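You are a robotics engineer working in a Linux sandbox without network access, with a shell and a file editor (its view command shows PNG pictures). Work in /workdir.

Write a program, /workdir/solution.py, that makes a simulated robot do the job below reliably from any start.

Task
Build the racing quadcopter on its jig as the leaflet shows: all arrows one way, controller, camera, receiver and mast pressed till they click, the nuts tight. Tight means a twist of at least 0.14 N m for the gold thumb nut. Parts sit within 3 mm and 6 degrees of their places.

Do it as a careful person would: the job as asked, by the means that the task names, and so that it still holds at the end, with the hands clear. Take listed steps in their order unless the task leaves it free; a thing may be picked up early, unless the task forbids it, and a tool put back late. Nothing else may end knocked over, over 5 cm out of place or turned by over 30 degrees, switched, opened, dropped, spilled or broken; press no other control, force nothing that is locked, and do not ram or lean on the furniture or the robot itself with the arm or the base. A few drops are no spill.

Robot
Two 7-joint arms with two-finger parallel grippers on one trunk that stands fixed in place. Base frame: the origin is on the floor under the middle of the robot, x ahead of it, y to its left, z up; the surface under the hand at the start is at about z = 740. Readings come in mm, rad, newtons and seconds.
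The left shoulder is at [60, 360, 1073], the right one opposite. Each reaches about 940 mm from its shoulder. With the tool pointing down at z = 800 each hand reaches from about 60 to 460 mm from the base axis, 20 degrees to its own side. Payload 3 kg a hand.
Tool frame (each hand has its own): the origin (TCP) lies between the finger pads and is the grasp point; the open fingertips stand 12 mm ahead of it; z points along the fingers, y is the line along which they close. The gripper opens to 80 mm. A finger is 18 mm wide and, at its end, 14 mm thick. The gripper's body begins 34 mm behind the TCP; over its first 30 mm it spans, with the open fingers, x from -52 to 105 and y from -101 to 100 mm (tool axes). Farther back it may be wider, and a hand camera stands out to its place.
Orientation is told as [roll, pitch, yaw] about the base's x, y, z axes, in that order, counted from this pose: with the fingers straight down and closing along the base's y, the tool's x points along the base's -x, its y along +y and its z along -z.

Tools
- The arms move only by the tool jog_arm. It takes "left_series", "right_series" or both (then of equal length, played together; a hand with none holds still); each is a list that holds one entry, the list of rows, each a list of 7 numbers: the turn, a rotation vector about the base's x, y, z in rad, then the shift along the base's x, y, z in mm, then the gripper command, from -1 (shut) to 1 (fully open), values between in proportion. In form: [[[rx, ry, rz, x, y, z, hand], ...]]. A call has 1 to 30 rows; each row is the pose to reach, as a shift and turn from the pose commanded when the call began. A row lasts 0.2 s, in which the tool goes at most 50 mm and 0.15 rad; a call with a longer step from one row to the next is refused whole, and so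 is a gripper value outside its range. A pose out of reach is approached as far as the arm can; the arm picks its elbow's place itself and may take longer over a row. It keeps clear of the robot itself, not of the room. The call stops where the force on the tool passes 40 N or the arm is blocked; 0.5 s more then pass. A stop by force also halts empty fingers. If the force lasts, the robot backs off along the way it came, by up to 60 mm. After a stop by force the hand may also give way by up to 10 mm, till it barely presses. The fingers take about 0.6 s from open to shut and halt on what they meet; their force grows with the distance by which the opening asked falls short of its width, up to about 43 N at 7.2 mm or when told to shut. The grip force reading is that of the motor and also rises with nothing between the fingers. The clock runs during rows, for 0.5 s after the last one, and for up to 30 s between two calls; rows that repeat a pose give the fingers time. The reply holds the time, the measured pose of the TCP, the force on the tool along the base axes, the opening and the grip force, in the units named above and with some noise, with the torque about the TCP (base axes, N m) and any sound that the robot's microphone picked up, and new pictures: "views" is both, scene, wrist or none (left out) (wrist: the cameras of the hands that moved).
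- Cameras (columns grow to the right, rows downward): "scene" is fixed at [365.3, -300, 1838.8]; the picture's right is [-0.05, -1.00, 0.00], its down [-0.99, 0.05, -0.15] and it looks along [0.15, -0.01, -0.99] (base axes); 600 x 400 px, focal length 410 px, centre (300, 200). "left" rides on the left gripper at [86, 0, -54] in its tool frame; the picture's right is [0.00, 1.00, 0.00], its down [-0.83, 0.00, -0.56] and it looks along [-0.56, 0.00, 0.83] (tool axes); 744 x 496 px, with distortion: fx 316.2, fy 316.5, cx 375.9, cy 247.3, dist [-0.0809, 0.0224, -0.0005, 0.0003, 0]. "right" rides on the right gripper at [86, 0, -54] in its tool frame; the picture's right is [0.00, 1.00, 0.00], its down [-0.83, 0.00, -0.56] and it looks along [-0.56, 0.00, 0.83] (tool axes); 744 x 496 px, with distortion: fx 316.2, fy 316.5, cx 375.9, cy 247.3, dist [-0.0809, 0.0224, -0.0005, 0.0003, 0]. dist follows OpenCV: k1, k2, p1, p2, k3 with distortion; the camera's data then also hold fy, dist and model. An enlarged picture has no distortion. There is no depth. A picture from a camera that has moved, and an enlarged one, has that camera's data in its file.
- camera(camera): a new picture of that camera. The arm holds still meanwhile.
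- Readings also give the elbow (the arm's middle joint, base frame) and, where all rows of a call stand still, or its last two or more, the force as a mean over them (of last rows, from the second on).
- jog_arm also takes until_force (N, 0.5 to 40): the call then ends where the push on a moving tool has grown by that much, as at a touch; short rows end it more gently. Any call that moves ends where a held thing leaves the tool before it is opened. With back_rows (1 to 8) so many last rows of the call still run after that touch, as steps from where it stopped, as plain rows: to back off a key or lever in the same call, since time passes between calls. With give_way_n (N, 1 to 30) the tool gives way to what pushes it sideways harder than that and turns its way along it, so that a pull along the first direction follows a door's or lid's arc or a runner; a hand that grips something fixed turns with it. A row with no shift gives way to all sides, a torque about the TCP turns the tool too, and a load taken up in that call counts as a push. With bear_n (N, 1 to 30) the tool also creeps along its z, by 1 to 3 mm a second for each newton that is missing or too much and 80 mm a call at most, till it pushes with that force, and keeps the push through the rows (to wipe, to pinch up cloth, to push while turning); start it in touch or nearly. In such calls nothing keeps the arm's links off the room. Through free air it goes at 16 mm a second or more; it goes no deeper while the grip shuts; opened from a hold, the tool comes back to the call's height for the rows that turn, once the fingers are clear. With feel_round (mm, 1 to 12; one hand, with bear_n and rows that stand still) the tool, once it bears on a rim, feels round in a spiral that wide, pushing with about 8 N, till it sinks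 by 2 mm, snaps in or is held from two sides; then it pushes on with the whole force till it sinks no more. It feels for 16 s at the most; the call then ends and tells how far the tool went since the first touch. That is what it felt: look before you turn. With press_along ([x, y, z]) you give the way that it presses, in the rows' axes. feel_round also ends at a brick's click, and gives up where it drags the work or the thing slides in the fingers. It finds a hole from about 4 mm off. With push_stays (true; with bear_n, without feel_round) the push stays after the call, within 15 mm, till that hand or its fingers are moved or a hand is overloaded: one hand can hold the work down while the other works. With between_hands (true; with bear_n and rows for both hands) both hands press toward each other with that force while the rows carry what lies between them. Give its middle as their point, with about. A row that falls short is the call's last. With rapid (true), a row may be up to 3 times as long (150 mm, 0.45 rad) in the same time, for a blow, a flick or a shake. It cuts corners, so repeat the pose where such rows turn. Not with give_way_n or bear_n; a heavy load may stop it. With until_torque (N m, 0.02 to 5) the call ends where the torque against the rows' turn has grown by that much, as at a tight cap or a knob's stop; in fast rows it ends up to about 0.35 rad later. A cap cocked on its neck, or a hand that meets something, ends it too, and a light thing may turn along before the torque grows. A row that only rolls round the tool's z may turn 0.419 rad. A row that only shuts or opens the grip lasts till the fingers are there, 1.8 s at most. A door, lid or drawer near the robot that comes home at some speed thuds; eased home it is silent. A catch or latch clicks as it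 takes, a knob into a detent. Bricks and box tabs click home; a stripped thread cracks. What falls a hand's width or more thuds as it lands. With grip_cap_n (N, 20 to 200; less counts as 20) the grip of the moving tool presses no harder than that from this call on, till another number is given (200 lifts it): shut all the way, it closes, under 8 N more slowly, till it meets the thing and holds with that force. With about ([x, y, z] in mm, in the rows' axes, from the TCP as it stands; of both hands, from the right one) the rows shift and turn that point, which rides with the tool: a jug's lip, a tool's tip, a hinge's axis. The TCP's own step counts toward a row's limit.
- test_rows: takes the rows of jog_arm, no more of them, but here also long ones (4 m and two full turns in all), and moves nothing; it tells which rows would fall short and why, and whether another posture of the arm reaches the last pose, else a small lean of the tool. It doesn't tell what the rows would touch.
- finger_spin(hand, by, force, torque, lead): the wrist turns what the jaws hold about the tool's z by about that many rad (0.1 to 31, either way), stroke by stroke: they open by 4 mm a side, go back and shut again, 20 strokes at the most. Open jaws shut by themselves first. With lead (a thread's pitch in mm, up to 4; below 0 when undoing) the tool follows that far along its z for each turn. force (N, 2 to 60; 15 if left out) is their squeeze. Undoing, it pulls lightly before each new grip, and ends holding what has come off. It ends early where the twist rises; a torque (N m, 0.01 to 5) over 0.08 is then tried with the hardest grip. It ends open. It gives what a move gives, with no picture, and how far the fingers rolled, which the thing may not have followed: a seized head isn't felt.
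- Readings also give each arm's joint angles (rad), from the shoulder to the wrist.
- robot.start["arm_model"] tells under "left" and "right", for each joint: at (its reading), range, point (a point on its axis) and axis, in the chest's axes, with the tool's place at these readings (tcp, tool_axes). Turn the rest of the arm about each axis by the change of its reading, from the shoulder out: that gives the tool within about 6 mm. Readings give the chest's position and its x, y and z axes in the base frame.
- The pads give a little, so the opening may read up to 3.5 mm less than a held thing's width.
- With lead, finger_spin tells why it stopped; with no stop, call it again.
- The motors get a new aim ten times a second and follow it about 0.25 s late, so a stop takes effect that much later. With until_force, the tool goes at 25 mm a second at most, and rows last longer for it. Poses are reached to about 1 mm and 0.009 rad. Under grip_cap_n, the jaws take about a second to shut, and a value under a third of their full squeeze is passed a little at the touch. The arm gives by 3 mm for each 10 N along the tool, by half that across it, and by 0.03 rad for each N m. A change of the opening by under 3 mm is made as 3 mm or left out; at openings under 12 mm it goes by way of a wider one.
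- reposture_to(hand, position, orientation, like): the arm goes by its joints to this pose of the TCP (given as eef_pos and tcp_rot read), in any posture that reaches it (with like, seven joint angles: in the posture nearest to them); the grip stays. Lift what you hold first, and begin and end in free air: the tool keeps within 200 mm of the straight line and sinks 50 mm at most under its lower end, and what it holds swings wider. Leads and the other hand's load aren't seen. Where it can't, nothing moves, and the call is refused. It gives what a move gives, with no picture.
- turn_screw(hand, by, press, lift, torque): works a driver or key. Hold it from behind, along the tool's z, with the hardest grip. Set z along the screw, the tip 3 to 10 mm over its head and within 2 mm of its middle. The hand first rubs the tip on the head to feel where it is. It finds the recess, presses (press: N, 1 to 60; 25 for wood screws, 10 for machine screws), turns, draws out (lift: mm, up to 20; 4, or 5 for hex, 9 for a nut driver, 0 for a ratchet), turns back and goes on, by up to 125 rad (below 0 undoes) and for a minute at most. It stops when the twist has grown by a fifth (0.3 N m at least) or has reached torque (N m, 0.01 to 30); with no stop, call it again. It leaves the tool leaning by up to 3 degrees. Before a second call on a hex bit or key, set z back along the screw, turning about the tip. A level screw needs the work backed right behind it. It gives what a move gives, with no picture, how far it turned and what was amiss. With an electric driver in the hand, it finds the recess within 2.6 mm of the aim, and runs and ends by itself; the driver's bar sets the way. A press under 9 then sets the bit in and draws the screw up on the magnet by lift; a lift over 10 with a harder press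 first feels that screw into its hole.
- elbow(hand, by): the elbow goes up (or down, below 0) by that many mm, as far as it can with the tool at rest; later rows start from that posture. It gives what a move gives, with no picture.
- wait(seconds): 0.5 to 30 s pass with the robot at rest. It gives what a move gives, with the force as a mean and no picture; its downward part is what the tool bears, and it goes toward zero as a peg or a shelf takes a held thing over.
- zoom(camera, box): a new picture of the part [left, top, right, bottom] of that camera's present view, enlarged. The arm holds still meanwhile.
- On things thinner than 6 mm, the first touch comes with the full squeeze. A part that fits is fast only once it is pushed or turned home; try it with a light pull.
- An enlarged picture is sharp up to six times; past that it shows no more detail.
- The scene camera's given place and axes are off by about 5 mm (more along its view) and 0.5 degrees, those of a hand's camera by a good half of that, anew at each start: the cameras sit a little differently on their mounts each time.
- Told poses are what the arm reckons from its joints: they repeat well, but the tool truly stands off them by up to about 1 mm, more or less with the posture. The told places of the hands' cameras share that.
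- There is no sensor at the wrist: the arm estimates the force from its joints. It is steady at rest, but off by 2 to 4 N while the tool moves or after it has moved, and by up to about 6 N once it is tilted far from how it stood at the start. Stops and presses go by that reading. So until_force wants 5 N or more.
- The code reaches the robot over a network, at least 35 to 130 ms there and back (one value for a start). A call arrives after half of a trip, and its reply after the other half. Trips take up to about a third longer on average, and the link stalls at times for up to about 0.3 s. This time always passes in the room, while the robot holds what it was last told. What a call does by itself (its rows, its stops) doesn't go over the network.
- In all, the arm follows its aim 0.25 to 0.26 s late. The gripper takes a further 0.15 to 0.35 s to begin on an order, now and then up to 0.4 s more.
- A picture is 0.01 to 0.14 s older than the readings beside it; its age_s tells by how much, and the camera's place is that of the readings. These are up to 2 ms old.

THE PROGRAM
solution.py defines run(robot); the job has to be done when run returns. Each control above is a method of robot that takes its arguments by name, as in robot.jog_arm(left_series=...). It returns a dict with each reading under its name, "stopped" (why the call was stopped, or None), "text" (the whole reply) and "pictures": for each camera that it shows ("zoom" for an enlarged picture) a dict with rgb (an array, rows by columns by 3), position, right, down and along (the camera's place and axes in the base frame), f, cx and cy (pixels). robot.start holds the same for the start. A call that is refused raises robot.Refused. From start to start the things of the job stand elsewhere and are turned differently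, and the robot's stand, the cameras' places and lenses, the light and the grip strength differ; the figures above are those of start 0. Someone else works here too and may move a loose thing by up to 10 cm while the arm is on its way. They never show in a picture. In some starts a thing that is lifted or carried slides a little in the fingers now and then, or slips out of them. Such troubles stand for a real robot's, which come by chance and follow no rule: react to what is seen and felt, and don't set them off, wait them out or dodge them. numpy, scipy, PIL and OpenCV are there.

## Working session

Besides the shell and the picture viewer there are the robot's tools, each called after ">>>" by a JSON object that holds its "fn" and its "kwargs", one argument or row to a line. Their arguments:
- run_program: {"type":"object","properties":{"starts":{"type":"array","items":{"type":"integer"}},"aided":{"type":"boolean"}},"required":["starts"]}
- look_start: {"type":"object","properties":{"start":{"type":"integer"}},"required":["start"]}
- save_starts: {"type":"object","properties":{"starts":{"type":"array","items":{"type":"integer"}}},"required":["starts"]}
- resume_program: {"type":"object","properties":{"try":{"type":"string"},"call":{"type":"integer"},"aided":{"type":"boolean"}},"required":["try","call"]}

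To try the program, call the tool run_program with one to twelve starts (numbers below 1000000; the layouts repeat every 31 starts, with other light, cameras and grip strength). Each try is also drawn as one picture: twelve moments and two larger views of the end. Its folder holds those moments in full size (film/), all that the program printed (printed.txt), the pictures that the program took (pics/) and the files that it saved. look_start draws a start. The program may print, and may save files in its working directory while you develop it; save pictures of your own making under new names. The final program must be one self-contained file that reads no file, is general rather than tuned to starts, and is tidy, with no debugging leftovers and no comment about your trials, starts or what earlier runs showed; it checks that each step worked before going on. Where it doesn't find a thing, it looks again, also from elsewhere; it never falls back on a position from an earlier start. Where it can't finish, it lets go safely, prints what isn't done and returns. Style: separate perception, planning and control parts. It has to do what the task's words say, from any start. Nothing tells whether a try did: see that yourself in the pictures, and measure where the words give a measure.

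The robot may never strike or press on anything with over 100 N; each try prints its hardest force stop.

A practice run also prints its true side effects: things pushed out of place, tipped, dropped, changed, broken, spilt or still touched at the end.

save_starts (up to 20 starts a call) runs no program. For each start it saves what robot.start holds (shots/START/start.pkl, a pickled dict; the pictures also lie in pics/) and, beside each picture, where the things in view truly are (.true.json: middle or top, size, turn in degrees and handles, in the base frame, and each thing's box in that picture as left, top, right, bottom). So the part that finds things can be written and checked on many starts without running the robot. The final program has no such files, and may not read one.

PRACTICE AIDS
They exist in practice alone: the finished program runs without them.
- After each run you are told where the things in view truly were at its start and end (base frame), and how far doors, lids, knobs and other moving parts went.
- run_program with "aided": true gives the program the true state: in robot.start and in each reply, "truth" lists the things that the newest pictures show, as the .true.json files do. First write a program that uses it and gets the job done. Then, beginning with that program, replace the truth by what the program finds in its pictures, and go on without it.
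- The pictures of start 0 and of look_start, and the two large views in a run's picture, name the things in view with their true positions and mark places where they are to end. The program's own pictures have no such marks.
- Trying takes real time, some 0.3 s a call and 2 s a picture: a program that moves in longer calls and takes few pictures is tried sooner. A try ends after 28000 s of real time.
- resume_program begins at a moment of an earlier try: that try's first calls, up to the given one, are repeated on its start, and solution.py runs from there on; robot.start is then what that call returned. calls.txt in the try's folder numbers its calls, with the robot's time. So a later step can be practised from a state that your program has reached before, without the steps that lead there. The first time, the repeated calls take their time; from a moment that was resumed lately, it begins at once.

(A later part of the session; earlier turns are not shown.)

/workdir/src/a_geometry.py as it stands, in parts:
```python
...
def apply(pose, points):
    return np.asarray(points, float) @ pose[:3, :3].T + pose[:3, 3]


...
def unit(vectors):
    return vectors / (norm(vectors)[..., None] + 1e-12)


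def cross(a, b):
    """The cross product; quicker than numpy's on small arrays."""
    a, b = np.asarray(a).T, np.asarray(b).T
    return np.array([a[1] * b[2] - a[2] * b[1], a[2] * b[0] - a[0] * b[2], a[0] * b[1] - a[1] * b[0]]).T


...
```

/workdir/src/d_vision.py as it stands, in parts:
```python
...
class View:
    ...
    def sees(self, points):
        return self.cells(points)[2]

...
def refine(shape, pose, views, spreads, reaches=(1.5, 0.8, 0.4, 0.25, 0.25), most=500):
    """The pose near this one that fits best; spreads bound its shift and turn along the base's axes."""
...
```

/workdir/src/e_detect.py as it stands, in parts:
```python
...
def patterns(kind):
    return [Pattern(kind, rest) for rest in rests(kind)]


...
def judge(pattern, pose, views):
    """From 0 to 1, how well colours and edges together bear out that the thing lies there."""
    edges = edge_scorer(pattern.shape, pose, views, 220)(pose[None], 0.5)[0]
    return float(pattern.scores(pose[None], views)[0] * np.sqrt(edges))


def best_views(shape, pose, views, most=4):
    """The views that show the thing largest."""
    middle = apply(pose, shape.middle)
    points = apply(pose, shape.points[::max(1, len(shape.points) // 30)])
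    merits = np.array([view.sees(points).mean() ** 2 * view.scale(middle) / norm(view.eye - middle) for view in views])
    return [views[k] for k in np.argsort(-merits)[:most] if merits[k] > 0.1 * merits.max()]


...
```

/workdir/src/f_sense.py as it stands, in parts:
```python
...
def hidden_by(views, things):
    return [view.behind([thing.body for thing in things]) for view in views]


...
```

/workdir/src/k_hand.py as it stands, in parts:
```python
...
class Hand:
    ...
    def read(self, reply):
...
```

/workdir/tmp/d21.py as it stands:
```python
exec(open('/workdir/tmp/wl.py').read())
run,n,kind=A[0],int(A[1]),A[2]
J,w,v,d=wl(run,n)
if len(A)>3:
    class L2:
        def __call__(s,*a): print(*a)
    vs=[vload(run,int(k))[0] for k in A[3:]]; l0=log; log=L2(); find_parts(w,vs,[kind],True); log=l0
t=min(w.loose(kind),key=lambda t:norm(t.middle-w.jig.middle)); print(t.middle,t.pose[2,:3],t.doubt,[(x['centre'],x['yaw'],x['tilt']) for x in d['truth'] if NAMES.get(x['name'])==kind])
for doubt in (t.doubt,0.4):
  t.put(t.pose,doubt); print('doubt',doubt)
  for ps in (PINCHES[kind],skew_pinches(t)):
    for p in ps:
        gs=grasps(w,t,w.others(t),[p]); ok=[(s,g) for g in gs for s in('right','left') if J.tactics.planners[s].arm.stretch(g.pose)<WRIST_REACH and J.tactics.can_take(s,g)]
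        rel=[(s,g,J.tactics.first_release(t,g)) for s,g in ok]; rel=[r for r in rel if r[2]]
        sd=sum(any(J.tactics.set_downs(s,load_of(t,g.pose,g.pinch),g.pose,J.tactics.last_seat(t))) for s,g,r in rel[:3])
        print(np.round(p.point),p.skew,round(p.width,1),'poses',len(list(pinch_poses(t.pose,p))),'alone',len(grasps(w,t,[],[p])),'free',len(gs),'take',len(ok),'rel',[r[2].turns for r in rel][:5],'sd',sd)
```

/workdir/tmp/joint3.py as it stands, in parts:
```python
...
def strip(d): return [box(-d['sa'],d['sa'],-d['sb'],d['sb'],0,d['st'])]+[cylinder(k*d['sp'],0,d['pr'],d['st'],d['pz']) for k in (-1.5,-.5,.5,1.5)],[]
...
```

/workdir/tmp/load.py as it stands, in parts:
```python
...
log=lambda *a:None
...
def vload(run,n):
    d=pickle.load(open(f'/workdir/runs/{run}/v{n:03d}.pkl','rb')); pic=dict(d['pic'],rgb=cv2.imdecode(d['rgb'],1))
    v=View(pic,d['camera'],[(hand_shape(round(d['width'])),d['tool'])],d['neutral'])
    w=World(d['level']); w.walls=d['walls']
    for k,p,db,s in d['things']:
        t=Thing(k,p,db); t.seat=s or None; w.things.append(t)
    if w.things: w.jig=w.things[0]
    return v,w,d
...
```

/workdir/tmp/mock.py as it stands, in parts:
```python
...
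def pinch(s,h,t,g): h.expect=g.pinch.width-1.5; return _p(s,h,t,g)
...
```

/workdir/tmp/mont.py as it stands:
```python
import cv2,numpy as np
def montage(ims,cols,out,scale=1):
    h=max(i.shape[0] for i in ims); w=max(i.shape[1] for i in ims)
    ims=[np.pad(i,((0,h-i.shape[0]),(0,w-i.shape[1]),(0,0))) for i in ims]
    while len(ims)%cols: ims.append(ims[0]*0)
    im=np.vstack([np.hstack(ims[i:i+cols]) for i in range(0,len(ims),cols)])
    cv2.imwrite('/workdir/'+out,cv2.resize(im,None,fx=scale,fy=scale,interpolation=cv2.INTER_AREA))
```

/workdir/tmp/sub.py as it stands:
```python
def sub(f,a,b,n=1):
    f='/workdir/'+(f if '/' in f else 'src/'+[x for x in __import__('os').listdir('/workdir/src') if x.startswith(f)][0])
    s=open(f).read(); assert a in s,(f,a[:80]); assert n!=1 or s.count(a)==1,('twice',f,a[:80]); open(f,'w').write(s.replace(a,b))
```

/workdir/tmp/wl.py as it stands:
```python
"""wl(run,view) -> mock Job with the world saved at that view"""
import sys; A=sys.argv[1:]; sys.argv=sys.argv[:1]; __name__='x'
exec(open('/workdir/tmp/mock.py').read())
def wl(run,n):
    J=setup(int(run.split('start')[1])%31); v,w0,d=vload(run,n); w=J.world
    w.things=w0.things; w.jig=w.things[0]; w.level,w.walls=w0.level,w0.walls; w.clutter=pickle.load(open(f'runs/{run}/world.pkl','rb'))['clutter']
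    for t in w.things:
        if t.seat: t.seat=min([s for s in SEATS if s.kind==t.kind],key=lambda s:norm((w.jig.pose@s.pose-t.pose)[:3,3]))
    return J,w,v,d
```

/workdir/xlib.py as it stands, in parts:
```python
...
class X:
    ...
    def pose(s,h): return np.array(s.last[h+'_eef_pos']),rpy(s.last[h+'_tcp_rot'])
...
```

```bash
cd /workdir; export OMP_NUM_THREADS=1; nproc; cat > tmp/ed2.py <<'E'
from sub import sub
sub('i_','''        middles, lines = np.array([(x, 0, 4) for x in (47, 40, 54, 62, 30)]), [unit(cross(UP, thing.pose[:3, 0]))]
''','''        middles, lines = np.array([(x, 0, 4) for x in range(-16, 105, 8)]), [unit(cross(UP, thing.pose[:3, 0]))]
''')
sub('i_','''        if thing.kind != "receiver" or abs(along[0]) < 0.6:
            pinches.append(Pinch(tuple(point), tuple(along), np.ptp(extent), 5, 0.8, 2.5, True))
''','''        cost = 2.5 + (thing.kind in HOES) * abs(middle[0] - 48) / 25
        if thing.kind != "receiver" or abs(along[0]) < 0.6:
            pinches.append(Pinch(tuple(point), tuple(along), np.ptp(extent), 5, 0.8, cost, True))
''')
sub('m_','''        if not (7 if pinch.skew else max(1, pinch.width - 4.5)) < hand.width < pinch.width + 2.5 + 6 * pinch.skew:
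''','''        thinnest = 1 if thing.kind in HOES else 7  # a part in a skew pinch may turn its thin side to the pads
        least = thinnest if pinch.skew else max(1, pinch.width - 4.5)
        if not least < hand.width < pinch.width + 2.5 + 6 * pinch.skew:
''')
sub('m_','load, 7 if pinch.skew else max(1, hand.width - 4.5)','load, thinnest if pinch.skew else max(1, hand.width - 4.5)')
E
(cd tmp; python3 ed2.py); (python3 tmp/d21.py 036_start229 24 "orange arm"; python3 tmp/d21.py 036_start225 38 "orange arm"; python3 tmp/d21.py 036_start230 85 "white arm" 83 84 85) | grep -v "free 0" 
cat > tmp/d22.py <<'E'
exec(open('/workdir/tmp/load.py').read())
import re
for run in sys.argv[1:]:
    run=os.path.basename(run); L=open(f'runs/{run}/log.txt').read().split('\n')
    for i,l in enumerate(L):
        if ' dropped ' in l:
            ns=[]
            for m in L[i+1:]:
                if m.startswith('   view'): ns.append(int(m.split()[1]))
                if 'stock' in m: break
            if not ns or not os.path.exists(f'runs/{run}/v{ns[-1]+1:03d}.pkl'): continue
            vs=[vload(run,n)[0] for n in ns]; _,w,d=vload(run,ns[-1]+1); out=[]
            seated=[t for t in w.things if t.seat]
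            if len(seated)>6 or not seated: continue
            for t in seated:
                hv=hidden_by(vs,[o for o in w.things if o is not t and o.kind in KIT and (not o.seat or o.low[2]>t.low[2]+1)])
                bv=best_views(t.shape,t.pose,hv)
                see=max([v.sees(apply(t.pose,t.shape.points)).mean() for v in bv],default=0)
                if see>.3:
                    f=refine(t.shape,t.pose,bv,[1.5,1.5,.5,.01,.01,.02],(2,1.2,.8),200)
                    out.append(f"{t.kind[:3]} see{see:.2f} e{f.score:.2f} j{judge(patterns(t.kind)[0],f.pose,bv):.2f}")
            print(run,l[:40].strip(),'|',' ; '.join(out),flush=True)
E
ls -d runs/03[0136]_start* | xargs -P4 -n6 python3 tmp/d22.py | cut -c1-230 | sort
```

```text
1
[ 587.08 -126.79  747.47] [ 0.11  0.65 -0.75] 0.4 [([908.0, -539.0, 757.0], 114.0, 0), ([587.0, -126.0, 749.0], 62.0, 139)]
doubt 0.4
[-16.  -1.   3.] True 16.1 poses 18 alone 11 free 2 take 3 rel [1, 1, 1] sd 3
[-8. -1.  3.] True 16.1 poses 18 alone 12 free 2 take 2 rel [1, 1] sd 2
[-0. -1.  3.] True 16.1 poses 18 alone 13 free 1 take 1 rel [1] sd 1
[64.  0.  4.] True 14.6 poses 18 alone 16 free 3 take 6 rel [1, 1, 1, 1, 1] sd 3
[72.  0.  4.] True 16.7 poses 18 alone 17 free 11 take 22 rel [1, 1, 1, 1, 1] sd 3
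[80.  4.  7.] True 34.0 poses 18 alone 16 free 12 take 23 rel [1, 1, 1, 1, 1] sd 3
[88.  3.  7.] True 37.3 poses 18 alone 16 free 12 take 22 rel [1, 1, 1, 1, 1] sd 3
[96.  3.  7.] True 37.3 poses 18 alone 16 free 14 take 26 rel [1, 1, 1, 1, 1] sd 3
[104.   3.   7.] True 37.3 poses 18 alone 16 free 14 take 26 rel [1, 1, 1, 1, 1] sd 3
doubt 0.4
[-16.  -1.   3.] True 16.1 poses 18 alone 11 free 2 take 3 rel [1, 1, 1] sd 3
[-8. -1.  3.] True 16.1 poses 18 alone 12 free 2 take 2 rel [1, 1] sd 2
[-0. -1.  3.] True 16.1 poses 18 alone 13 free 1 take 1 rel [1] sd 1
[64.  0.  4.] True 14.6 poses 18 alone 16 free 3 take 6 rel [1, 1, 1, 1, 1] sd 3
[72.  0.  4.] True 16.7 poses 18 alone 17 free 11 take 22 rel [1, 1, 1, 1, 1] sd 3
[80.  4.  7.] True 34.0 poses 18 alone 16 free 12 take 23 rel [1, 1, 1, 1, 1] sd 3
[88.  3.  7.] True 37.3 poses 18 alone 16 free 12 take 22 rel [1, 1, 1, 1, 1] sd 3
[96.  3.  7.] True 37.3 poses 18 alone 16 free 14 take 26 rel [1, 1, 1, 1, 1] sd 3
[104.   3.   7.] True 37.3 poses 18 alone 16 free 14 take 26 rel [1, 1, 1, 1, 1] sd 3
[675.91 -60.66 756.78] [-0.02  0.95 -0.32] 1.5 [([674.0, -61.0, 757.0], -61.0, 95), ([445.0, -112.0, 757.0], 161.0, 0)]
doubt 1.5
[-16.  -0.   3.] True 10.2 poses 18 alone 14 free 11 take 22 rel [1, 1, 1, 1, 1] sd 3
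[-8. -0.  3.] True 10.2 poses 18 alone 14 free 11 take 22 rel [1, 1, 1, 1, 1] sd 3
[-0. -0.  3.] True 10.2 poses 18 alone 14 free 9 take 18 rel [1, 1, 1, 1, 1] sd 3
[ 8. -0.  3.] True 8.8 poses 18 alone 14 free 8 take 16 rel [1, 1, 1, 1, 1] sd 3
[16. -0.  3.] True 8.4 poses 18 alone 15 free 7 take 14 rel [1, 1, 1, 1, 1] sd 3
doubt 0.4
[-16.  -0.   3.] True 10.2 poses 18 alone 14 free 11 take 22 rel [1, 1, 1, 1, 1] sd 3
[-8. -0.  3.] True 10.2 poses 18 alone 14 free 11 take 22 rel [1, 1, 1, 1, 1] sd 3
[-0. -0.  3.] True 10.2 poses 18 alone 14 free 9 take 18 rel [1, 1, 1, 1, 1] sd 3
[ 8. -0.  3.] True 8.8 poses 18 alone 14 free 8 take 16 rel [1, 1, 1, 1, 1] sd 3
[16. -0.  3.] True 8.4 poses 18 alone 15 free 7 take 14 rel [1, 1, 1, 1, 1] sd 3
found white arm [710. -96. 763.] 0.58 95
[709.96 -95.51 763.24] [-0.16 -0.98 -0.09] 1.5 [([704.0, -48.0, 778.0], 45.0, 0), ([708.0, -95.0, 769.0], -68.0, 94)]
doubt 1.5
[47  0  5] False 10 poses 18 alone 15 free 2 take 4 rel [1, 1, 1, 1] sd 3
[-16.   0.   3.] True 6.4 poses 18 alone 16 free 12 take 24 rel [1, 1, 1, 1, 1] sd 3
[-8.  0.  3.] True 6.4 poses 18 alone 16 free 8 take 16 rel [1, 1, 1, 1, 1] sd 3
[40. -0.  5.] True 10.8 poses 18 alone 14 free 1 take 1 rel [1] sd 1
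[48. -0.  5.] True 10.7 poses 18 alone 15 free 2 take 4 rel [1, 1, 1, 1] sd 3
doubt 0.4
[47  0  5] False 10 poses 18 alone 15 free 2 take 4 rel [1, 1, 1, 1] sd 3
[-16.   0.   3.] True 6.4 poses 18 alone 16 free 12 take 24 rel [1, 1, 1, 1, 1] sd 3
[-8.  0.  3.] True 6.4 poses 18 alone 16 free 8 take 16 rel [1, 1, 1, 1, 1] sd 3
[40. -0.  5.] True 10.8 poses 18 alone 15 free 1 take 1 rel [1] sd 1
[48. -0.  5.] True 10.7 poses 18 alone 15 free 2 take 4 rel [1, 1, 1, 1] sd 3
030_start166 522.5 dropped orange arm [ 692. -280. | bot see1.00 e0.86 j0.74
030_start170 352.3 dropped deck plate [496.  61. 805 | ora see0.36 e0.79 j0.57 ; ora see0.32 e0.91 j0.46 ; whi see0.90 e0.81 j0.68 ; whi see1.00 e0.78 j0.80 ; bot see0.42 e0.81 j0.67
030_start170 405.7 dropped deck plate [ 603. -148. | ora see1.00 e0.68 j0.72 ; ora see1.00 e0.78 j0.79 ; whi see1.00 e0.80 j0.70 ; whi see0.91 e0.82 j0.79 ; bot see0.39 e0.87 j0.78
030_start170 493.1 dropped power board [ 724. -264. | ora see0.94 e0.77 j0.74 ; ora see0.94 e0.82 j0.82 ; whi see0.94 e0.80 j0.78 ; whi see0.37 e0.94 j0.74 ; dec see1.00 e0.86 j0.79
030_start174 415.6 dropped deck plate [ 489. -120. | ora see1.00 e0.80 j0.71 ; ora see0.83 e0.72 j0.68 ; whi see0.39 e0.70 j0.64 ; whi see1.00 e0.81 j0.77
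033_start189 448.0 dropped deck plate [590. -27. 891 | ora see1.00 e0.78 j0.74 ; ora see1.00 e0.80 j0.74 ; whi see1.00 e0.73 j0.73 ; bot see0.36 e0.79 j0.79
033_start190 266.1 dropped white arm [ 836. -384.  9 | ora see0.89 e0.86 j0.74
033_start190 404.3 dropped deck plate [487.  62. 837 | bot see0.40 e0.81 j0.67 ; ora see0.34 e0.78 j0.57 ; ora see0.31 e0.91 j0.40 ; whi see1.00 e0.81 j0.68 ; whi see1.00 e0.76 j0.79
033_start191 184.1 dropped orange arm [ 804. -412. | 
036_start221 225.3 dropped white arm [ 740. -294.  8 | bot see0.72 e0.86 j0.71 ; ora see1.00 e0.89 j0.81 ; ora see1.00 e0.82 j0.76
036_start222 212.9 dropped orange arm [ 703. -148. | bot see1.00 e0.79 j0.72
036_start223 374.5 dropped orange arm [603. -70. 805 | bot see1.00 e0.19 j0.14
036_start223 464.3 dropped orange arm [ 618. -175. | bot see0.87 e0.24 j0.14 ; ora see1.00 e0.77 j0.79
036_start223 630.2 dropped white arm [ 724. -119.  8 | bot see0.52 e0.32 j0.13 ; ora see1.00 e0.85 j0.81 ; ora see0.64 e0.88 j0.81
036_start223 715.2 dropped white arm [ 640. -133.  8 | bot see0.39 e0.26 j0.13 ; ora see1.00 e0.53 j0.66 ; ora see0.95 e0.77 j0.78 ; whi see1.00 e0.82 j0.79
036_start224 246.6 dropped orange arm [ 626. -146. | bot see1.00 e0.87 j0.82
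036_start224 336.8 dropped orange arm [679. -12. 790 | bot see0.79 e0.90 j0.83 ; ora see1.00 e0.87 j0.80
036_start224 448.5 dropped white arm [695. -92. 791. | bot see0.55 e0.92 j0.82 ; ora see1.00 e0.84 j0.81 ; ora see1.00 e0.81 j0.77
036_start224 541.5 dropped white arm [642. -84. 856. | bot see0.49 e0.79 j0.71 ; whi see1.00 e0.78 j0.53 ; ora see1.00 e0.81 j0.80 ; ora see1.00 e0.80 j0.81
036_start225 287.8 dropped orange arm [675. -10. 849 | bot see0.99 e0.85 j0.76
036_start226 502.6 dropped orange arm [ 664. -289. | bot see0.91 e0.21 j0.14
036_start226 640.5 dropped orange arm [ 668. -171. | bot see0.73 e0.22 j0.14 ; ora see0.99 e0.76 j0.71
036_start227 188.9 dropped orange arm [675. -54. 832 | bot see0.90 e0.90 j0.85
036_start227 337.9 dropped orange arm [624. -31. 857 | bot see0.79 e0.81 j0.79 ; ora see1.00 e0.85 j0.81
036_start227 391.2 dropped orange arm [ 528. -263. | bot see0.86 e0.82 j0.63 ; ora see0.71 e0.90 j0.65
036_start227 461.4 dropped white arm [682. -67. 847. | bot see0.66 e0.88 j0.78 ; ora see1.00 e0.85 j0.80 ; ora see1.00 e0.75 j0.79
036_start227 542.8 dropped white arm [684. -98. 834. | bot see0.60 e0.86 j0.74 ; ora see1.00 e0.83 j0.80 ; ora see1.00 e0.84 j0.82
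036_start227 733.5 dropped white arm [651. -50. 807. | bot see0.50 e0.86 j0.85 ; ora see1.00 e0.83 j0.80 ; ora see1.00 e0.78 j0.83 ; whi see1.00 e0.81 j0.53
036_start228 268.4 dropped orange arm [ 572. -137. | bot see0.99 e0.81 j0.79
036_start228 371.1 dropped orange arm [ 677. -223. | bot see0.72 e0.89 j0.83 ; ora see0.97 e0.79 j0.78
036_start228 630.9 dropped white arm [ 734. -163.  8 | bot see0.66 e0.87 j0.84 ; ora see1.00 e0.83 j0.82 ; ora see0.63 e0.78 j0.77
036_start228 717.1 dropped white arm [ 633. -256.  8 | whi see1.00 e0.83 j0.73 ; ora see1.00 e0.74 j0.74 ; ora see0.96 e0.85 j0.79
036_start229 126.9 dropped orange arm [ 594. -162. | bot see1.00 e0.17 j0.12
036_start230 203.5 dropped orange arm [ 746. -113. | bot see0.98 e0.85 j0.82
036_start230 267.0 dropped orange arm [ 629. -203. | bot see0.76 e0.70 j0.76 ; ora see0.97 e0.65 j0.69
036_start230 448.5 dropped white arm [ 642. -148.  8 | bot see0.66 e0.76 j0.72 ; ora see1.00 e0.63 j0.66 ; ora see1.00 e0.77 j0.76
036_start231 258.8 dropped orange arm [ 566. -208. | bot see1.00 e0.76 j0.69
036_start231 351.9 dropped orange arm [ 549. -156. | bot see0.81 e0.76 j0.70 ; ora see1.00 e0.74 j0.67
036_start231 424.5 dropped white arm [ 733. -172.  8 | bot see0.66 e0.88 j0.77 ; ora see1.00 e0.80 j0.78 ; ora see0.52 e0.83 j0.79
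036_start231 484.3 dropped white arm [670. -85. 832. | bot see0.36 e0.91 j0.84 ; ora see1.00 e0.74 j0.75 ; ora see1.00 e0.80 j0.78 ; whi see0.97 e0.82 j0.61
036_start233 271.2 dropped orange arm [ 592. -202. | bot see0.89 e0.80 j0.70
036_start233 416.7 dropped orange arm [ 597. -226. | ora see1.00 e0.75 j0.68 ; bot see0.81 e0.76 j0.67
036_start233 589.9 dropped white arm [ 681. -158.  8 | ora see0.89 e0.74 j0.73 ; bot see0.57 e0.91 j0.80 ; ora see1.00 e0.82 j0.80
036_start233 754.7 dropped white arm [578. -76. 839. | ora see1.00 e0.75 j0.76 ; bot see0.55 e0.79 j0.75 ; ora see1.00 e0.79 j0.76 ; whi see1.00 e0.74 j0.76Traceback (most recent call last):
  File "/workdir/tmp/d22.py", line 4, in <module>
    run=os.path.basename(run); L=open(f'runs/{run}/log.txt').read().split('\n')
                                 ~~~~^^^^^^^^^^^^^^^^^^^^^^^
FileNotFoundError: [Errno 2] No such file or directory: 'runs/031_start182/log.txt'
Traceback (most recent call last):
  File "/workdir/tmp/d22.py", line 4, in <module>
    run=os.path.basename(run); L=open(f'runs/{run}/log.txt').read().split('\n')
                                 ~~~~^^^^^^^^^^^^^^^^^^^^^^^
FileNotFoundError: [Errno 2] No such file or directory: 'runs/031_start176/log.txt'
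```

```bash
cd /workdir && ls && ls src && wc -l src/* && cat solution.py && cat dev.py && cat build.py
```

```text
__pycache__
bak
build.py
dev.py
devlog.py
pics
runs
shots
solution.py
src
start0
tmp
worlds
xlib.py
a_geometry.py
b_models.py
c_world.py
d_vision.py
e_detect.py
f_sense.py
g_arm.py
h_route.py
i_grasp.py
j_tactics.py
k_hand.py
l_rig.py
m_job.py
   280 src/a_geometry.py
   207 src/b_models.py
   162 src/c_world.py
   238 src/d_vision.py
   433 src/e_detect.py
   224 src/f_sense.py
    84 src/g_arm.py
   140 src/h_route.py
   264 src/i_grasp.py
   183 src/j_tactics.py
   136 src/k_hand.py
   241 src/l_rig.py
   358 src/m_job.py
  2950 total
exec(open('/workdir/dev.py').read())
import os
LIMIT=5
if not os.getcwd().endswith('221'): inject2([1,2,3,4])
import glob,pickle,time,sys
sys.path.insert(0,'/workdir')
for f_ in sorted(glob.glob('/workdir/src/[a-y]_*.py')): exec(compile(open(f_).read(),f_,'exec'))
np.set_printoptions(suppress=True,precision=2,linewidth=170)
import devlog; log=devlog.Log(); LIMIT=99
cv2.setNumThreads(1)
def inject(first,last,p=1.0,near=130):
    """drop each of the parts for seats first..last once, near the build"""
    import os
    rng=np.random.default_rng(int(os.getcwd().split('start')[-1])+int(os.getcwd().split('runs/')[-1][:3])); done=set(); plain=Hand.reposture
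    def reposture(h,pose,joints):
        w=log.world; k=20-len(w.open_seats())
        if h.load and first<=k<=last and k not in done and h.load.thing.kind==SEATS[k].kind and norm((pose[:3,3]-w.jig.middle)[:2])<near:
            way=np.linspace(h.joints,joints,30); P=h.arm.forward(way)[0]; ok=np.flatnonzero(norm((P[:,:3,3]-w.jig.middle)[:,:2])<near)
            done.add(k)
            if len(ok) and rng.random()<p:
                i=rng.choice(ok); plain(h,P[i],way[i]); load,h.load=h.load,None; h.grip(min(80,load.pinch.width+14)); h.hold_still(3); log.say('inject',load.thing.kind,h.pose[:3,3].round()); raise Dropped
        return plain(h,pose,joints)
    Hand.reposture=reposture
_Job=Job
class Proxy:
    def __init__(s,r): s.r=r
    def __getattr__(s,k):
        a=getattr(s.r,k)
        if k not in('camera','zoom'): return a
        def f(**kw):
            x=a(**kw); log.seen=x.get('truth'); return x
        return f
Job=lambda robot:_Job(Proxy(robot))
def inject2(seats,tilt=0.6,spread=70):
    """toss each of the parts for these seats once over the build"""
    import os
    rng=np.random.default_rng(int(os.getcwd().split('start')[-1])+1000*int(os.getcwd().split('runs/')[-1][:3])); done=set(); plain=Handler.fit
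    def fit(s,h,seat):
        w=s.world; k=20-len(w.open_seats())
        if k in seats and k not in done:
            done.add(k); pl=s.rig.planners[h.side]
            for _ in range(12):
                tool=turn(*rng.uniform(-tilt,tilt,2)*[.7,1],0)@turn(z=rng.uniform(-1,1))@h.pose
                mid=apply(tool@h.load.hold,h.load.thing.shape.middle)
                tool=shift(*(w.jig.middle+[*rng.uniform(-spread,spread,2),30]-mid))@tool
                tool=pl.hover(tool,h.width+16,h.load,0)
                if pl.reaches(tool) and s.rig.travel(h,tool):
                    load,h.load=h.load,None; h.opening=min(80,load.pinch.width+14)
                    a=rng.uniform(0,6.28); h.jog([np.r_[8*np.cos(a)*j,8*np.sin(a)*j,j,0,0,0] for j in range(1,6)]); h.hold_still(3)
                    log.say('inject',load.thing.kind,h.pose[:3,3].round()); raise Dropped
        return plain(s,h,seat)
    Handler.fit=fit
"""Makes the self-contained solution.py from src/."""
import glob,re,sys
HEAD='''"""Builds the racing quadcopter on its jig.

The hand cameras find the jig and the parts by laying known shapes over their pictures. Each part is then looked at
from close by, picked up, measured in the fingers, lined up over its pins and lowered; it is pressed till it clicks or
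run down its thread till it is tight where the leaflet says so. Parts that are in the way, fallen over or too far off
are first moved to free spots, and parts that go missing are searched for.

The file is laid out as: geometry, the kit, the world, perception, planning, control.
"""
'''
parts=[]
for f in sorted(glob.glob('/workdir/src/[a-y]_*.py')):
    parts.append(''.join(l for l in open(f) if not l.rstrip().endswith('#dev')).strip('\n'))
text=HEAD+'\n\n\n'.join(parts).replace('SEATS[:LIMIT]','SEATS')+'\n'
assert not re.search(r'(?<![.\w])log[(.]|LIMIT|#dev',text)
compile(text,'solution.py','exec')
open(sys.argv[1] if sys.argv[1:] else '/workdir/solution.py','w').write(text)
print(len(text.splitlines()),'lines;',sum(len(l)> 120 for l in text.splitlines()),'over 120')
```

```bash
cd /workdir && cat src/m_job.py
```

```text
# =====================================================================================
# Control, part 3: handling one part
# =====================================================================================

NUT_TORQUE, NUT_LEAD, SPINS = 0.22, 0.8, 4
NUT_GRIP = 15.5  # how high over a nut's underside the tool stands to spin it
STANDS_PROUD = {None: 2.0, "click": 3.5, "thread": 6.2}  # how high over its seat a part may come to rest, by fastening
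NUDGES = (0.0, 0.0, 0.015, -0.015)  # how far the part is turned from where it seems to fit, at each try


class Handler:
    def __init__(self, rig, scout, tactics):
        self.rig, self.scout, self.tactics, self.world = rig, scout, tactics, scout.world

    def approach(self, thing, goal, at_once):
        """Brings a hand to where it sees the part from close by, and returns it; None if there is no way to take it."""
        starts = {side: hand.pose for side, hand in self.rig.hands.items()}
        for side, grasp, _ in itertools.islice(self.tactics.moves(thing, goal, at_once, starts), 6):
            viewpoint = self.rig.planners[side].viewpoint(grasp.pose)
            if self.rig.travel(self.rig.hands[side], viewpoint, grasp.pose):
                return self.rig.hands[side]
        return None

    def take(self, hand, thing, goal, at_once):
        """Picks up the part in front of the hand. Returns the move that it made, or None if the hand is still empty."""
        if not self.scout.inspect(hand, thing):
            log.say("not there", thing.kind, thing.middle.round())  #dev
            return self.scout.find_again(thing, thing.middle)
        for move in itertools.islice(self.tactics.moves(thing, goal, at_once, {hand.side: hand.pose}), 6):
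            above = self.rig.planners[hand.side].hover(move.grasp.pose, FULLY_OPEN, None)
            if self.rig.travel(hand, above, move.grasp.pose):
                log("take", thing.kind, hand.side, "direct" if move.direct else "skew" if move.grasp.pinch.skew else "relay", np.round(move.grasp.pinch.point), round(move.grasp.cost, 2), move.grasp.pose[:3, 3], round(np.arcsin(move.grasp.pose[2, 0]) / DEG), round(heading_of(move.grasp.pose) / DEG), round(hand.arm.stretch(move.grasp.pose)))  #dev
                self.world.misses.append((thing.kind, move.grasp.pinch, thing.middle))
                if self.pinch(hand, thing, move.grasp):
                    self.world.misses.clear()
                    hand.creep(raised(hand.pose, 12), 4)
                    self.rig.lift_clear(hand, 20)
                    self.scout.measure_load(hand)
                    return move
                hand.go(raised(hand.pose, above[2, 3] - hand.pose[2, 3]))
                return self.scout.take_stock([hand.look()])
        return None

    def pinch(self, hand, thing, grasp):
        """Lowers the fingers round the part and shuts them. Returns whether they hold it."""
        height, pinch = grasp.pose[2, 3], grasp.pinch
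        feel = ("plate" in thing.kind
                and finger_rise(self.world, grasp.pose[None], grasp.opening, self.world.others(thing))[0] > -1.5)
        hand.grip(grasp.opening)
        if (hand.touch(raised(grasp.pose, 3), 5, 9, 0)
                or hand.touch(raised(grasp.pose, -4 * feel), 1.0, 5, height + 1.5)):
            if hand.pose[2, 3] > height + 2 + 1.5 * feel:
                log.say("bumped", thing.kind, (hand.pose - grasp.pose)[:3, 3])  #dev
                return False
            hand.creep(raised(hand.pose, 1.1), 2)
        elif feel:
            hand.creep(grasp.pose, 2)
        load = load_of(thing, hand.pose, pinch)
        hand.grip(0.0)
        log("gripped", hand.width, round(pinch.width, 1))  #dev
        thinnest = 1 if thing.kind in HOES else 7  # a part in a skew pinch may turn its thin side to the pads
        least = thinnest if pinch.skew else max(1, pinch.width - 4.5)
        if not least < hand.width < pinch.width + 2.5 + 6 * pinch.skew:
            log.say("missed", thing.kind, hand.width)  #dev
            hand.grip(grasp.opening)
            return False
        hand.load, hand.least_width = load, thinnest if pinch.skew else max(1, hand.width - 4.5)
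        return True

    def let_go(self, hand, thing, opening, pose, doubt):
        hand.load = None
        hand.grip(opening)
        thing.put(pose, doubt)
        hand.creep(raised(hand.pose, 10), 4)
        self.rig.lift_clear(hand)

    def carry(self, hand, plan):
        """Takes the load above the first tool pose of a plan that the arm gets to, and returns the plan's entry.

        An entry is (tool pose, least height above it, anything else, later tool poses).
        The plan is made anew if the part slides.
        """
        for _ in range(4):
            for entry in itertools.islice(plan(), 10):
                above = self.rig.planners[hand.side].hover(entry[0], hand.width + 1.5, hand.load, entry[1])
                if self.rig.travel(hand, above, entry[0], *entry[3:]):
                    break
            else:
                return None
            hold = hand.load.hold
            if self.scout.measure_load(hand):
                return entry[0], entry[0] @ hold, entry[2]
        return None

    def set_down(self, hand, goal, avoid=()):
        """Puts the load on a free spot of the table."""
        def plan():
            ways = self.tactics.ways_to_be_rid_of(hand.side, hand.load, hand.pose, goal, avoid)
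            return ((tool, 10, pose) for tool, pose in ways)

        thing, entry = hand.load.thing, self.carry(hand, plan)
        if entry is None:
            raise Unfinished(f"there is no place to set the {thing.kind} down")
        tool, planned, rest = entry
        log("set down", thing.kind, rest[:3, 3], round(np.arcsin(tool[2, 0]) / DEG), round(heading_of(tool) / DEG))  #dev
        sunk = lowest(thing.shape, planned) - lowest(thing.shape, tool @ hand.load.hold)
        floor = tool[2, 3] + sunk
        if not hand.touch(raised(tool, sunk + 3), 4, 7, 0):
            hand.touch(raised(tool, sunk - 0.4), 1.2, 6, floor + 1.5)
        load = hand.load
        self.let_go(hand, thing, opening_for(load), rest, 2.0)
        if load.pinch.skew:
            self.scout.find_again(thing, thing.middle)

    def draw_near(self, hand, target):
        """Draws a far part toward the robot with the end of the motor arm in the hand."""
        things = self.world.others(target, hand.load.thing)
        entry = self.carry(hand, lambda: ((stroke.start, 25, stroke.pull, shift(*stroke.pull) @ stroke.start)
                                          for stroke in self.tactics.strokes(target, hand.load, things)))
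        if entry:
            _, hoe, pull = entry
            tool = hoe @ inverse(hand.load.hold)
            log("stroke", target.kind, target.middle.round(), pull.round(), round(np.arcsin(hoe[2, 0]) / DEG), round(hand.arm.stretch(tool)))  #dev
            hand.creep(raised(tool, 15), 5)
            if hand.touch(tool, 3, 6, 0):
                tool = raised(tool, hand.pose[2, 3] - tool[2, 3] + 1.5)
            hand.creep(shift(*pull) @ tool, 6, until_force=12)
            target.put(shift(*(hand.pose - tool)[:2, 3]) @ target.pose, 10.0)
            hand.creep(shift(*-6 * unit(pull) + 12 * UP) @ hand.pose, 4)
        self.set_down(hand, self.tactics.last_seat(hand.load.thing), [target])
        if entry:
            self.scout.find_again(target, target.middle)

    def line_up(self, hand, seat, tool):
        """Measures the load and the build in one picture from just over the pins. Returns the tool's pose to seat."""
        shape = hand.load.thing.shape
        hand.creep(raised(tool, seat.entry + 6), 5, until_force=9)
        hand.hold_still()
        corners, home = shape.corners * 1.15, self.world.jig.pose @ seat.pose
        view = hand.look(np.vstack([apply(hand.pose @ hand.load.hold, corners), apply(home, corners),
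                                    apply(home, box(-35, 35, -35, 35, 0, 0))]))
        self.scout.measure_load(hand, view)
        home = build_fit(self.world, view.behind([(shape, hand.pose @ hand.load.hold)])).pose @ seat.pose
        if seat.kind in ROUND:
            home = home @ turn(z=wrap(heading_of(hand.pose) - heading_of(home @ inverse(hand.load.hold))))
        return home @ inverse(hand.load.hold)

    def lower(self, hand, seat, tool, feel):
        """Lowers the load over its pins, feeling round for them if allowed. Returns whether it went down."""
        proud = tool[2, 3] + STANDS_PROUD[seat.fastening]
        for height in (4.0, 2.2, 0.8):
            hand.creep(raised(tool, seat.entry + height), 3)
        hand.sounds = ""
        if not hand.touch(raised(tool, seat.entry - 4), 1.0, 6, proud):
            hand.touch(raised(tool, -2.5), 3, 9, proud)
        elif feel and hand.pose[2, 3] > proud:
            hand.jog(np.zeros((2, 6)), bear_n=9, feel_round=3)
            log.say("felt", seat.kind, (hand.pose - tool)[:3, 3], hand.stopped)  #dev
            if norm((hand.pose - tool)[:2, 3]) > 4.5:  # it slid off beside the pins
                return False
            tool[:2, 3] = hand.pose[:2, 3]
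        log("  down", step_between(tool, hand.pose) * [1, 1, 1, 57, 57, 57], hand.force)  #dev
        return hand.pose[2, 3] < proud

    def press_home(self, hand, tool):
        """Presses the load, harder each time, and returns whether it clicked."""
        for force in (27, 31, 34):
            if not hand.sounds:
                hand.creep(raised(tool, -14), 1.5, until_force=force)
                log("  pressed", step_between(tool, hand.pose) * [1, 1, 1, 57, 57, 57], hand.force, hand.sounds)  #dev
        return bool(hand.sounds)

    def tighten(self, hand, opening, home):
        """Lets the nut go on its stud, centres the fingers on it and runs it down. Returns whether it stayed on.

        The hand never lifts a nut that it has spun, as the whole build would come along.
        """
        load, hand.load = hand.load, None
        x, y, height = (hand.pose @ load.hold)[:3, 3]
        tool = flat(x, y, height + NUT_GRIP, heading_of(hand.pose)) @ TOOL_DOWN
        for _ in range(3):
            hand.grip(opening)
            hand.creep(tool, 3)
            hand.grip(0.0)
            log("  nut", hand.width, hand.pose[:3, 3] - home[:3, 3])  #dev
            if abs(hand.width - load.pinch.width) > 3.5:
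                return False
            for _ in range(SPINS):
                hand.use("finger_spin", by=25, force=15, torque=NUT_TORQUE, lead=NUT_LEAD)
                log("  spun", hand.pose[:3, 3] - home[:3, 3], hand.stopped)  #dev
                if hand.stopped:
                    break
            if SPINS < 3: return True  #dev
            if "torque asked for" in (hand.stopped or ""):
                return True
            log.say("not tight", hand.stopped)  #dev
            tool[2, 3] = np.clip(hand.pose[2, 3], home[2, 3] + NUT_GRIP, height + NUT_GRIP)
        print("A nut may not be tight.")
        return True

    def leave_on_seat(self, hand, seat, opening):
        """Lets go of a part that has gone down its pins, and makes sure that it sits there."""
        thing, home = hand.load.thing, self.world.jig.pose @ seat.pose
        seated = seat.fastening != "thread" or self.tighten(hand, opening, home)
        self.let_go(hand, thing, opening, home, 0.0)
        if seated and (seat.fastening or self.scout.finds_seated(hand, seat)):
            thing.seat = seat
            log("SEATED", seat.kind)  #dev
        else:
            log.say("not seated", seat.kind)  #dev
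            self.scout.find_again(thing, thing.middle)

    def fit(self, hand, seat):
        """Brings the load over its pins, lowers it onto them and makes it fast; if that fails, sets it aside."""
        world, thing, planner = self.world, hand.load.thing, self.rig.planners[hand.side]
        for tool, opening in itertools.islice(self.tactics.seat_poses(seat, hand.load, hand.pose), 6):
            above = planner.hover(raised(tool, seat.entry), hand.width + 1.5, hand.load)
            if self.rig.travel(hand, above, tool):
                break
        else:
            return self.set_down(hand, seat)
        home = world.jig.pose @ seat.pose
        for number, nudge in enumerate(NUDGES):
            tool = moved(self.line_up(hand, seat, tool), [0, 0, 0, 0, 0, nudge])
            seated = shift(*(home - tool @ hand.load.hold)[:3, 3]) @ tool
            if hand.load.pinch.skew or hand_rise(world, seated[None], opening, world.others(thing))[0] > 2:
                log.say("slid too far", seat.kind)  #dev
                break
            if self.lower(hand, seat, tool, number > 0) and (seat.fastening != "click" or self.press_home(hand, tool)):
                return self.leave_on_seat(hand, seat, opening)
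            log.say("no entry", seat.kind, round(hand.pose[2, 3] - tool[2, 3], 1))  #dev
            hand.creep(raised(hand.pose, tool[2, 3] + seat.entry + 4 - hand.pose[2, 3]), 4)
        self.rig.lift_clear(hand, 10)
        return self.set_down(hand, seat)


# =====================================================================================
# Control, part 4: the order of work
# =====================================================================================

TABLE_LEVEL = 740.0  # roughly; the jig's pictures tell it better


class Job:
    def __init__(self, robot):
        self.world = World(TABLE_LEVEL)
        log.world = self.world  #dev
        self.rig = Rig(robot, self.world)
        self.scout, self.tactics = Scout(self.rig, self.world), Tactics(self.world, self.rig.planners)
        self.handler = Handler(self.rig, self.scout, self.tactics)
        self.tidied = Counter()

    def advance(self, thing, goal, at_once, waiting=()):
        """One step toward using a part for its goal or, if not at once, toward having it ready on a free spot.

        Waiting are the parts for whose sake this is done. Returns whether there was anything that could be done.
        """
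        cover = [other for other in self.world.loose() if other not in (thing, *waiting) and other.lies_on(thing)]
        hand = None if cover else self.handler.approach(thing, goal, at_once)
        if hand is None:
            return self.make_way(thing, cover, (*waiting, thing))
        place = thing.middle
        try:
            move = self.handler.take(hand, thing, goal, at_once)
            if move and move.direct:
                (self.handler.draw_near if isinstance(goal, Thing) else self.handler.fit)(hand, goal)
            elif move:
                self.handler.set_down(hand, goal, waiting)
        except Dropped:
            log.say("dropped", thing.kind, hand.pose[:3, 3].round())  #dev
            hand.load = None
            self.scout.find_again(thing, np.r_[hand.pose[:2, 3], self.world.level])
        if "plate" in thing.kind and self.scout.missing_kinds():
            self.scout.take_stock(self.scout.look_at(place))
        return True

    def move_aside(self, blockers, waiting):
        return any(self.advance(other, self.tactics.last_seat(other), False, waiting)
                   for other in sorted(blockers or [], key=lambda other: other.middle[0]) if other not in waiting)

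    def make_way(self, thing, cover, waiting):
        """One step toward getting at a part: moves another aside, looks again, or draws it nearer with a motor arm."""
        tactics, hoes = self.tactics, [hoe for hoe in self.world.loose(*HOES) if hoe not in waiting]
        log("blocked", thing.kind, thing.middle.round(), [other.kind for other in waiting])  #dev
        if len(waiting) > 4:
            return False
        if self.move_aside(cover or tactics.pinch_blockers(thing), waiting):
            return True
        if thing.doubt > SECOND_LOOK:
            self.scout.review(thing)
            return True
        blockers = tactics.stroke_blockers(thing) if hoes and not cover else None
        log("  stroke blockers", blockers and [other.kind for other in blockers])  #dev
        if blockers is None:
            return False
        if self.move_aside(blockers, waiting):
            return True
        if np.isinf(tactics.least_stroke_cost(thing)):
            return False
        start = self.rig.hands[tactics.nearest_side(thing)].pose
        hoes.sort(key=lambda hoe: norm(hoe.middle - thing.middle) + 500 * tactics.awkward(hoe)
                  - 1000 * any(tactics.direct_moves(hoe, thing, start)))
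        return any(self.advance(hoe, thing, True, waiting) for hoe in hoes)

    def tidy(self, seat):
        """Moves those parts to free spots that lie on the jig, or that would be hard to take at their turn."""
        stuck = []
        while True:
            things = [thing for thing in self.world.loose()
                      if thing not in stuck and self.tidied[thing.kind] < 6 + 3 * KIT[thing.kind]
                      and (thing.reaches_over(self.world.jig) and thing.kind != seat.kind
                           or self.tactics.awkward(thing))]
            if not things:
                return
            thing = min(things, key=lambda thing: thing.middle[0])
            log("tidy", thing.kind, thing.middle.round())  #dev
            if self.advance(thing, self.tactics.last_seat(thing), False):
                self.tidied[thing.kind] += 1
            else:
                stuck.append(thing)

    def fill(self, seat):
        home, tried = (self.world.jig.pose @ seat.pose)[:3, 3], Counter()
        for _ in range(16):
            self.tidy(seat)
            if not self.world.loose(seat.kind):
                self.scout.search(seat.kind)
            if not self.world.loose(seat.kind):
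                raise Unfinished(f"no {seat.kind} is to be seen")
            things = self.world.loose(seat.kind)
            things.sort(key=lambda thing: norm(thing.middle - home) + 60 * tried[thing])
            tried[things[0]] += 1
            if not any(self.advance(thing, seat, True) for thing in things):
                raise Unfinished(f"the {seat.kind} cannot be reached")
            if self.world.occupant(seat):
                return
        raise Unfinished(f"the {seat.kind} does not go onto its place")

    def withdraw(self):
        """Lowers whatever a hand still holds until it meets something, lets go, and parks the hand."""
        hand = self.rig.working
        if hand and hand.load:
            load, hand.load = hand.load, None
            hand.touch(raised(hand.pose, self.world.level - hand.pose[2, 3]), 6, 6, 0)
            hand.grip(opening_for(load))
        with contextlib.suppress(Unfinished):
            self.rig.park()


def run(robot):
    job = Job(robot)
    try:
        job.scout.survey()
        for seat in SEATS[:LIMIT]:
            job.fill(seat)
    except Unfinished as trouble:
        print(f"Stopped: {trouble}. Not fitted: {', '.join(seat.kind for seat in job.world.open_seats())}.")
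    job.withdraw()
```

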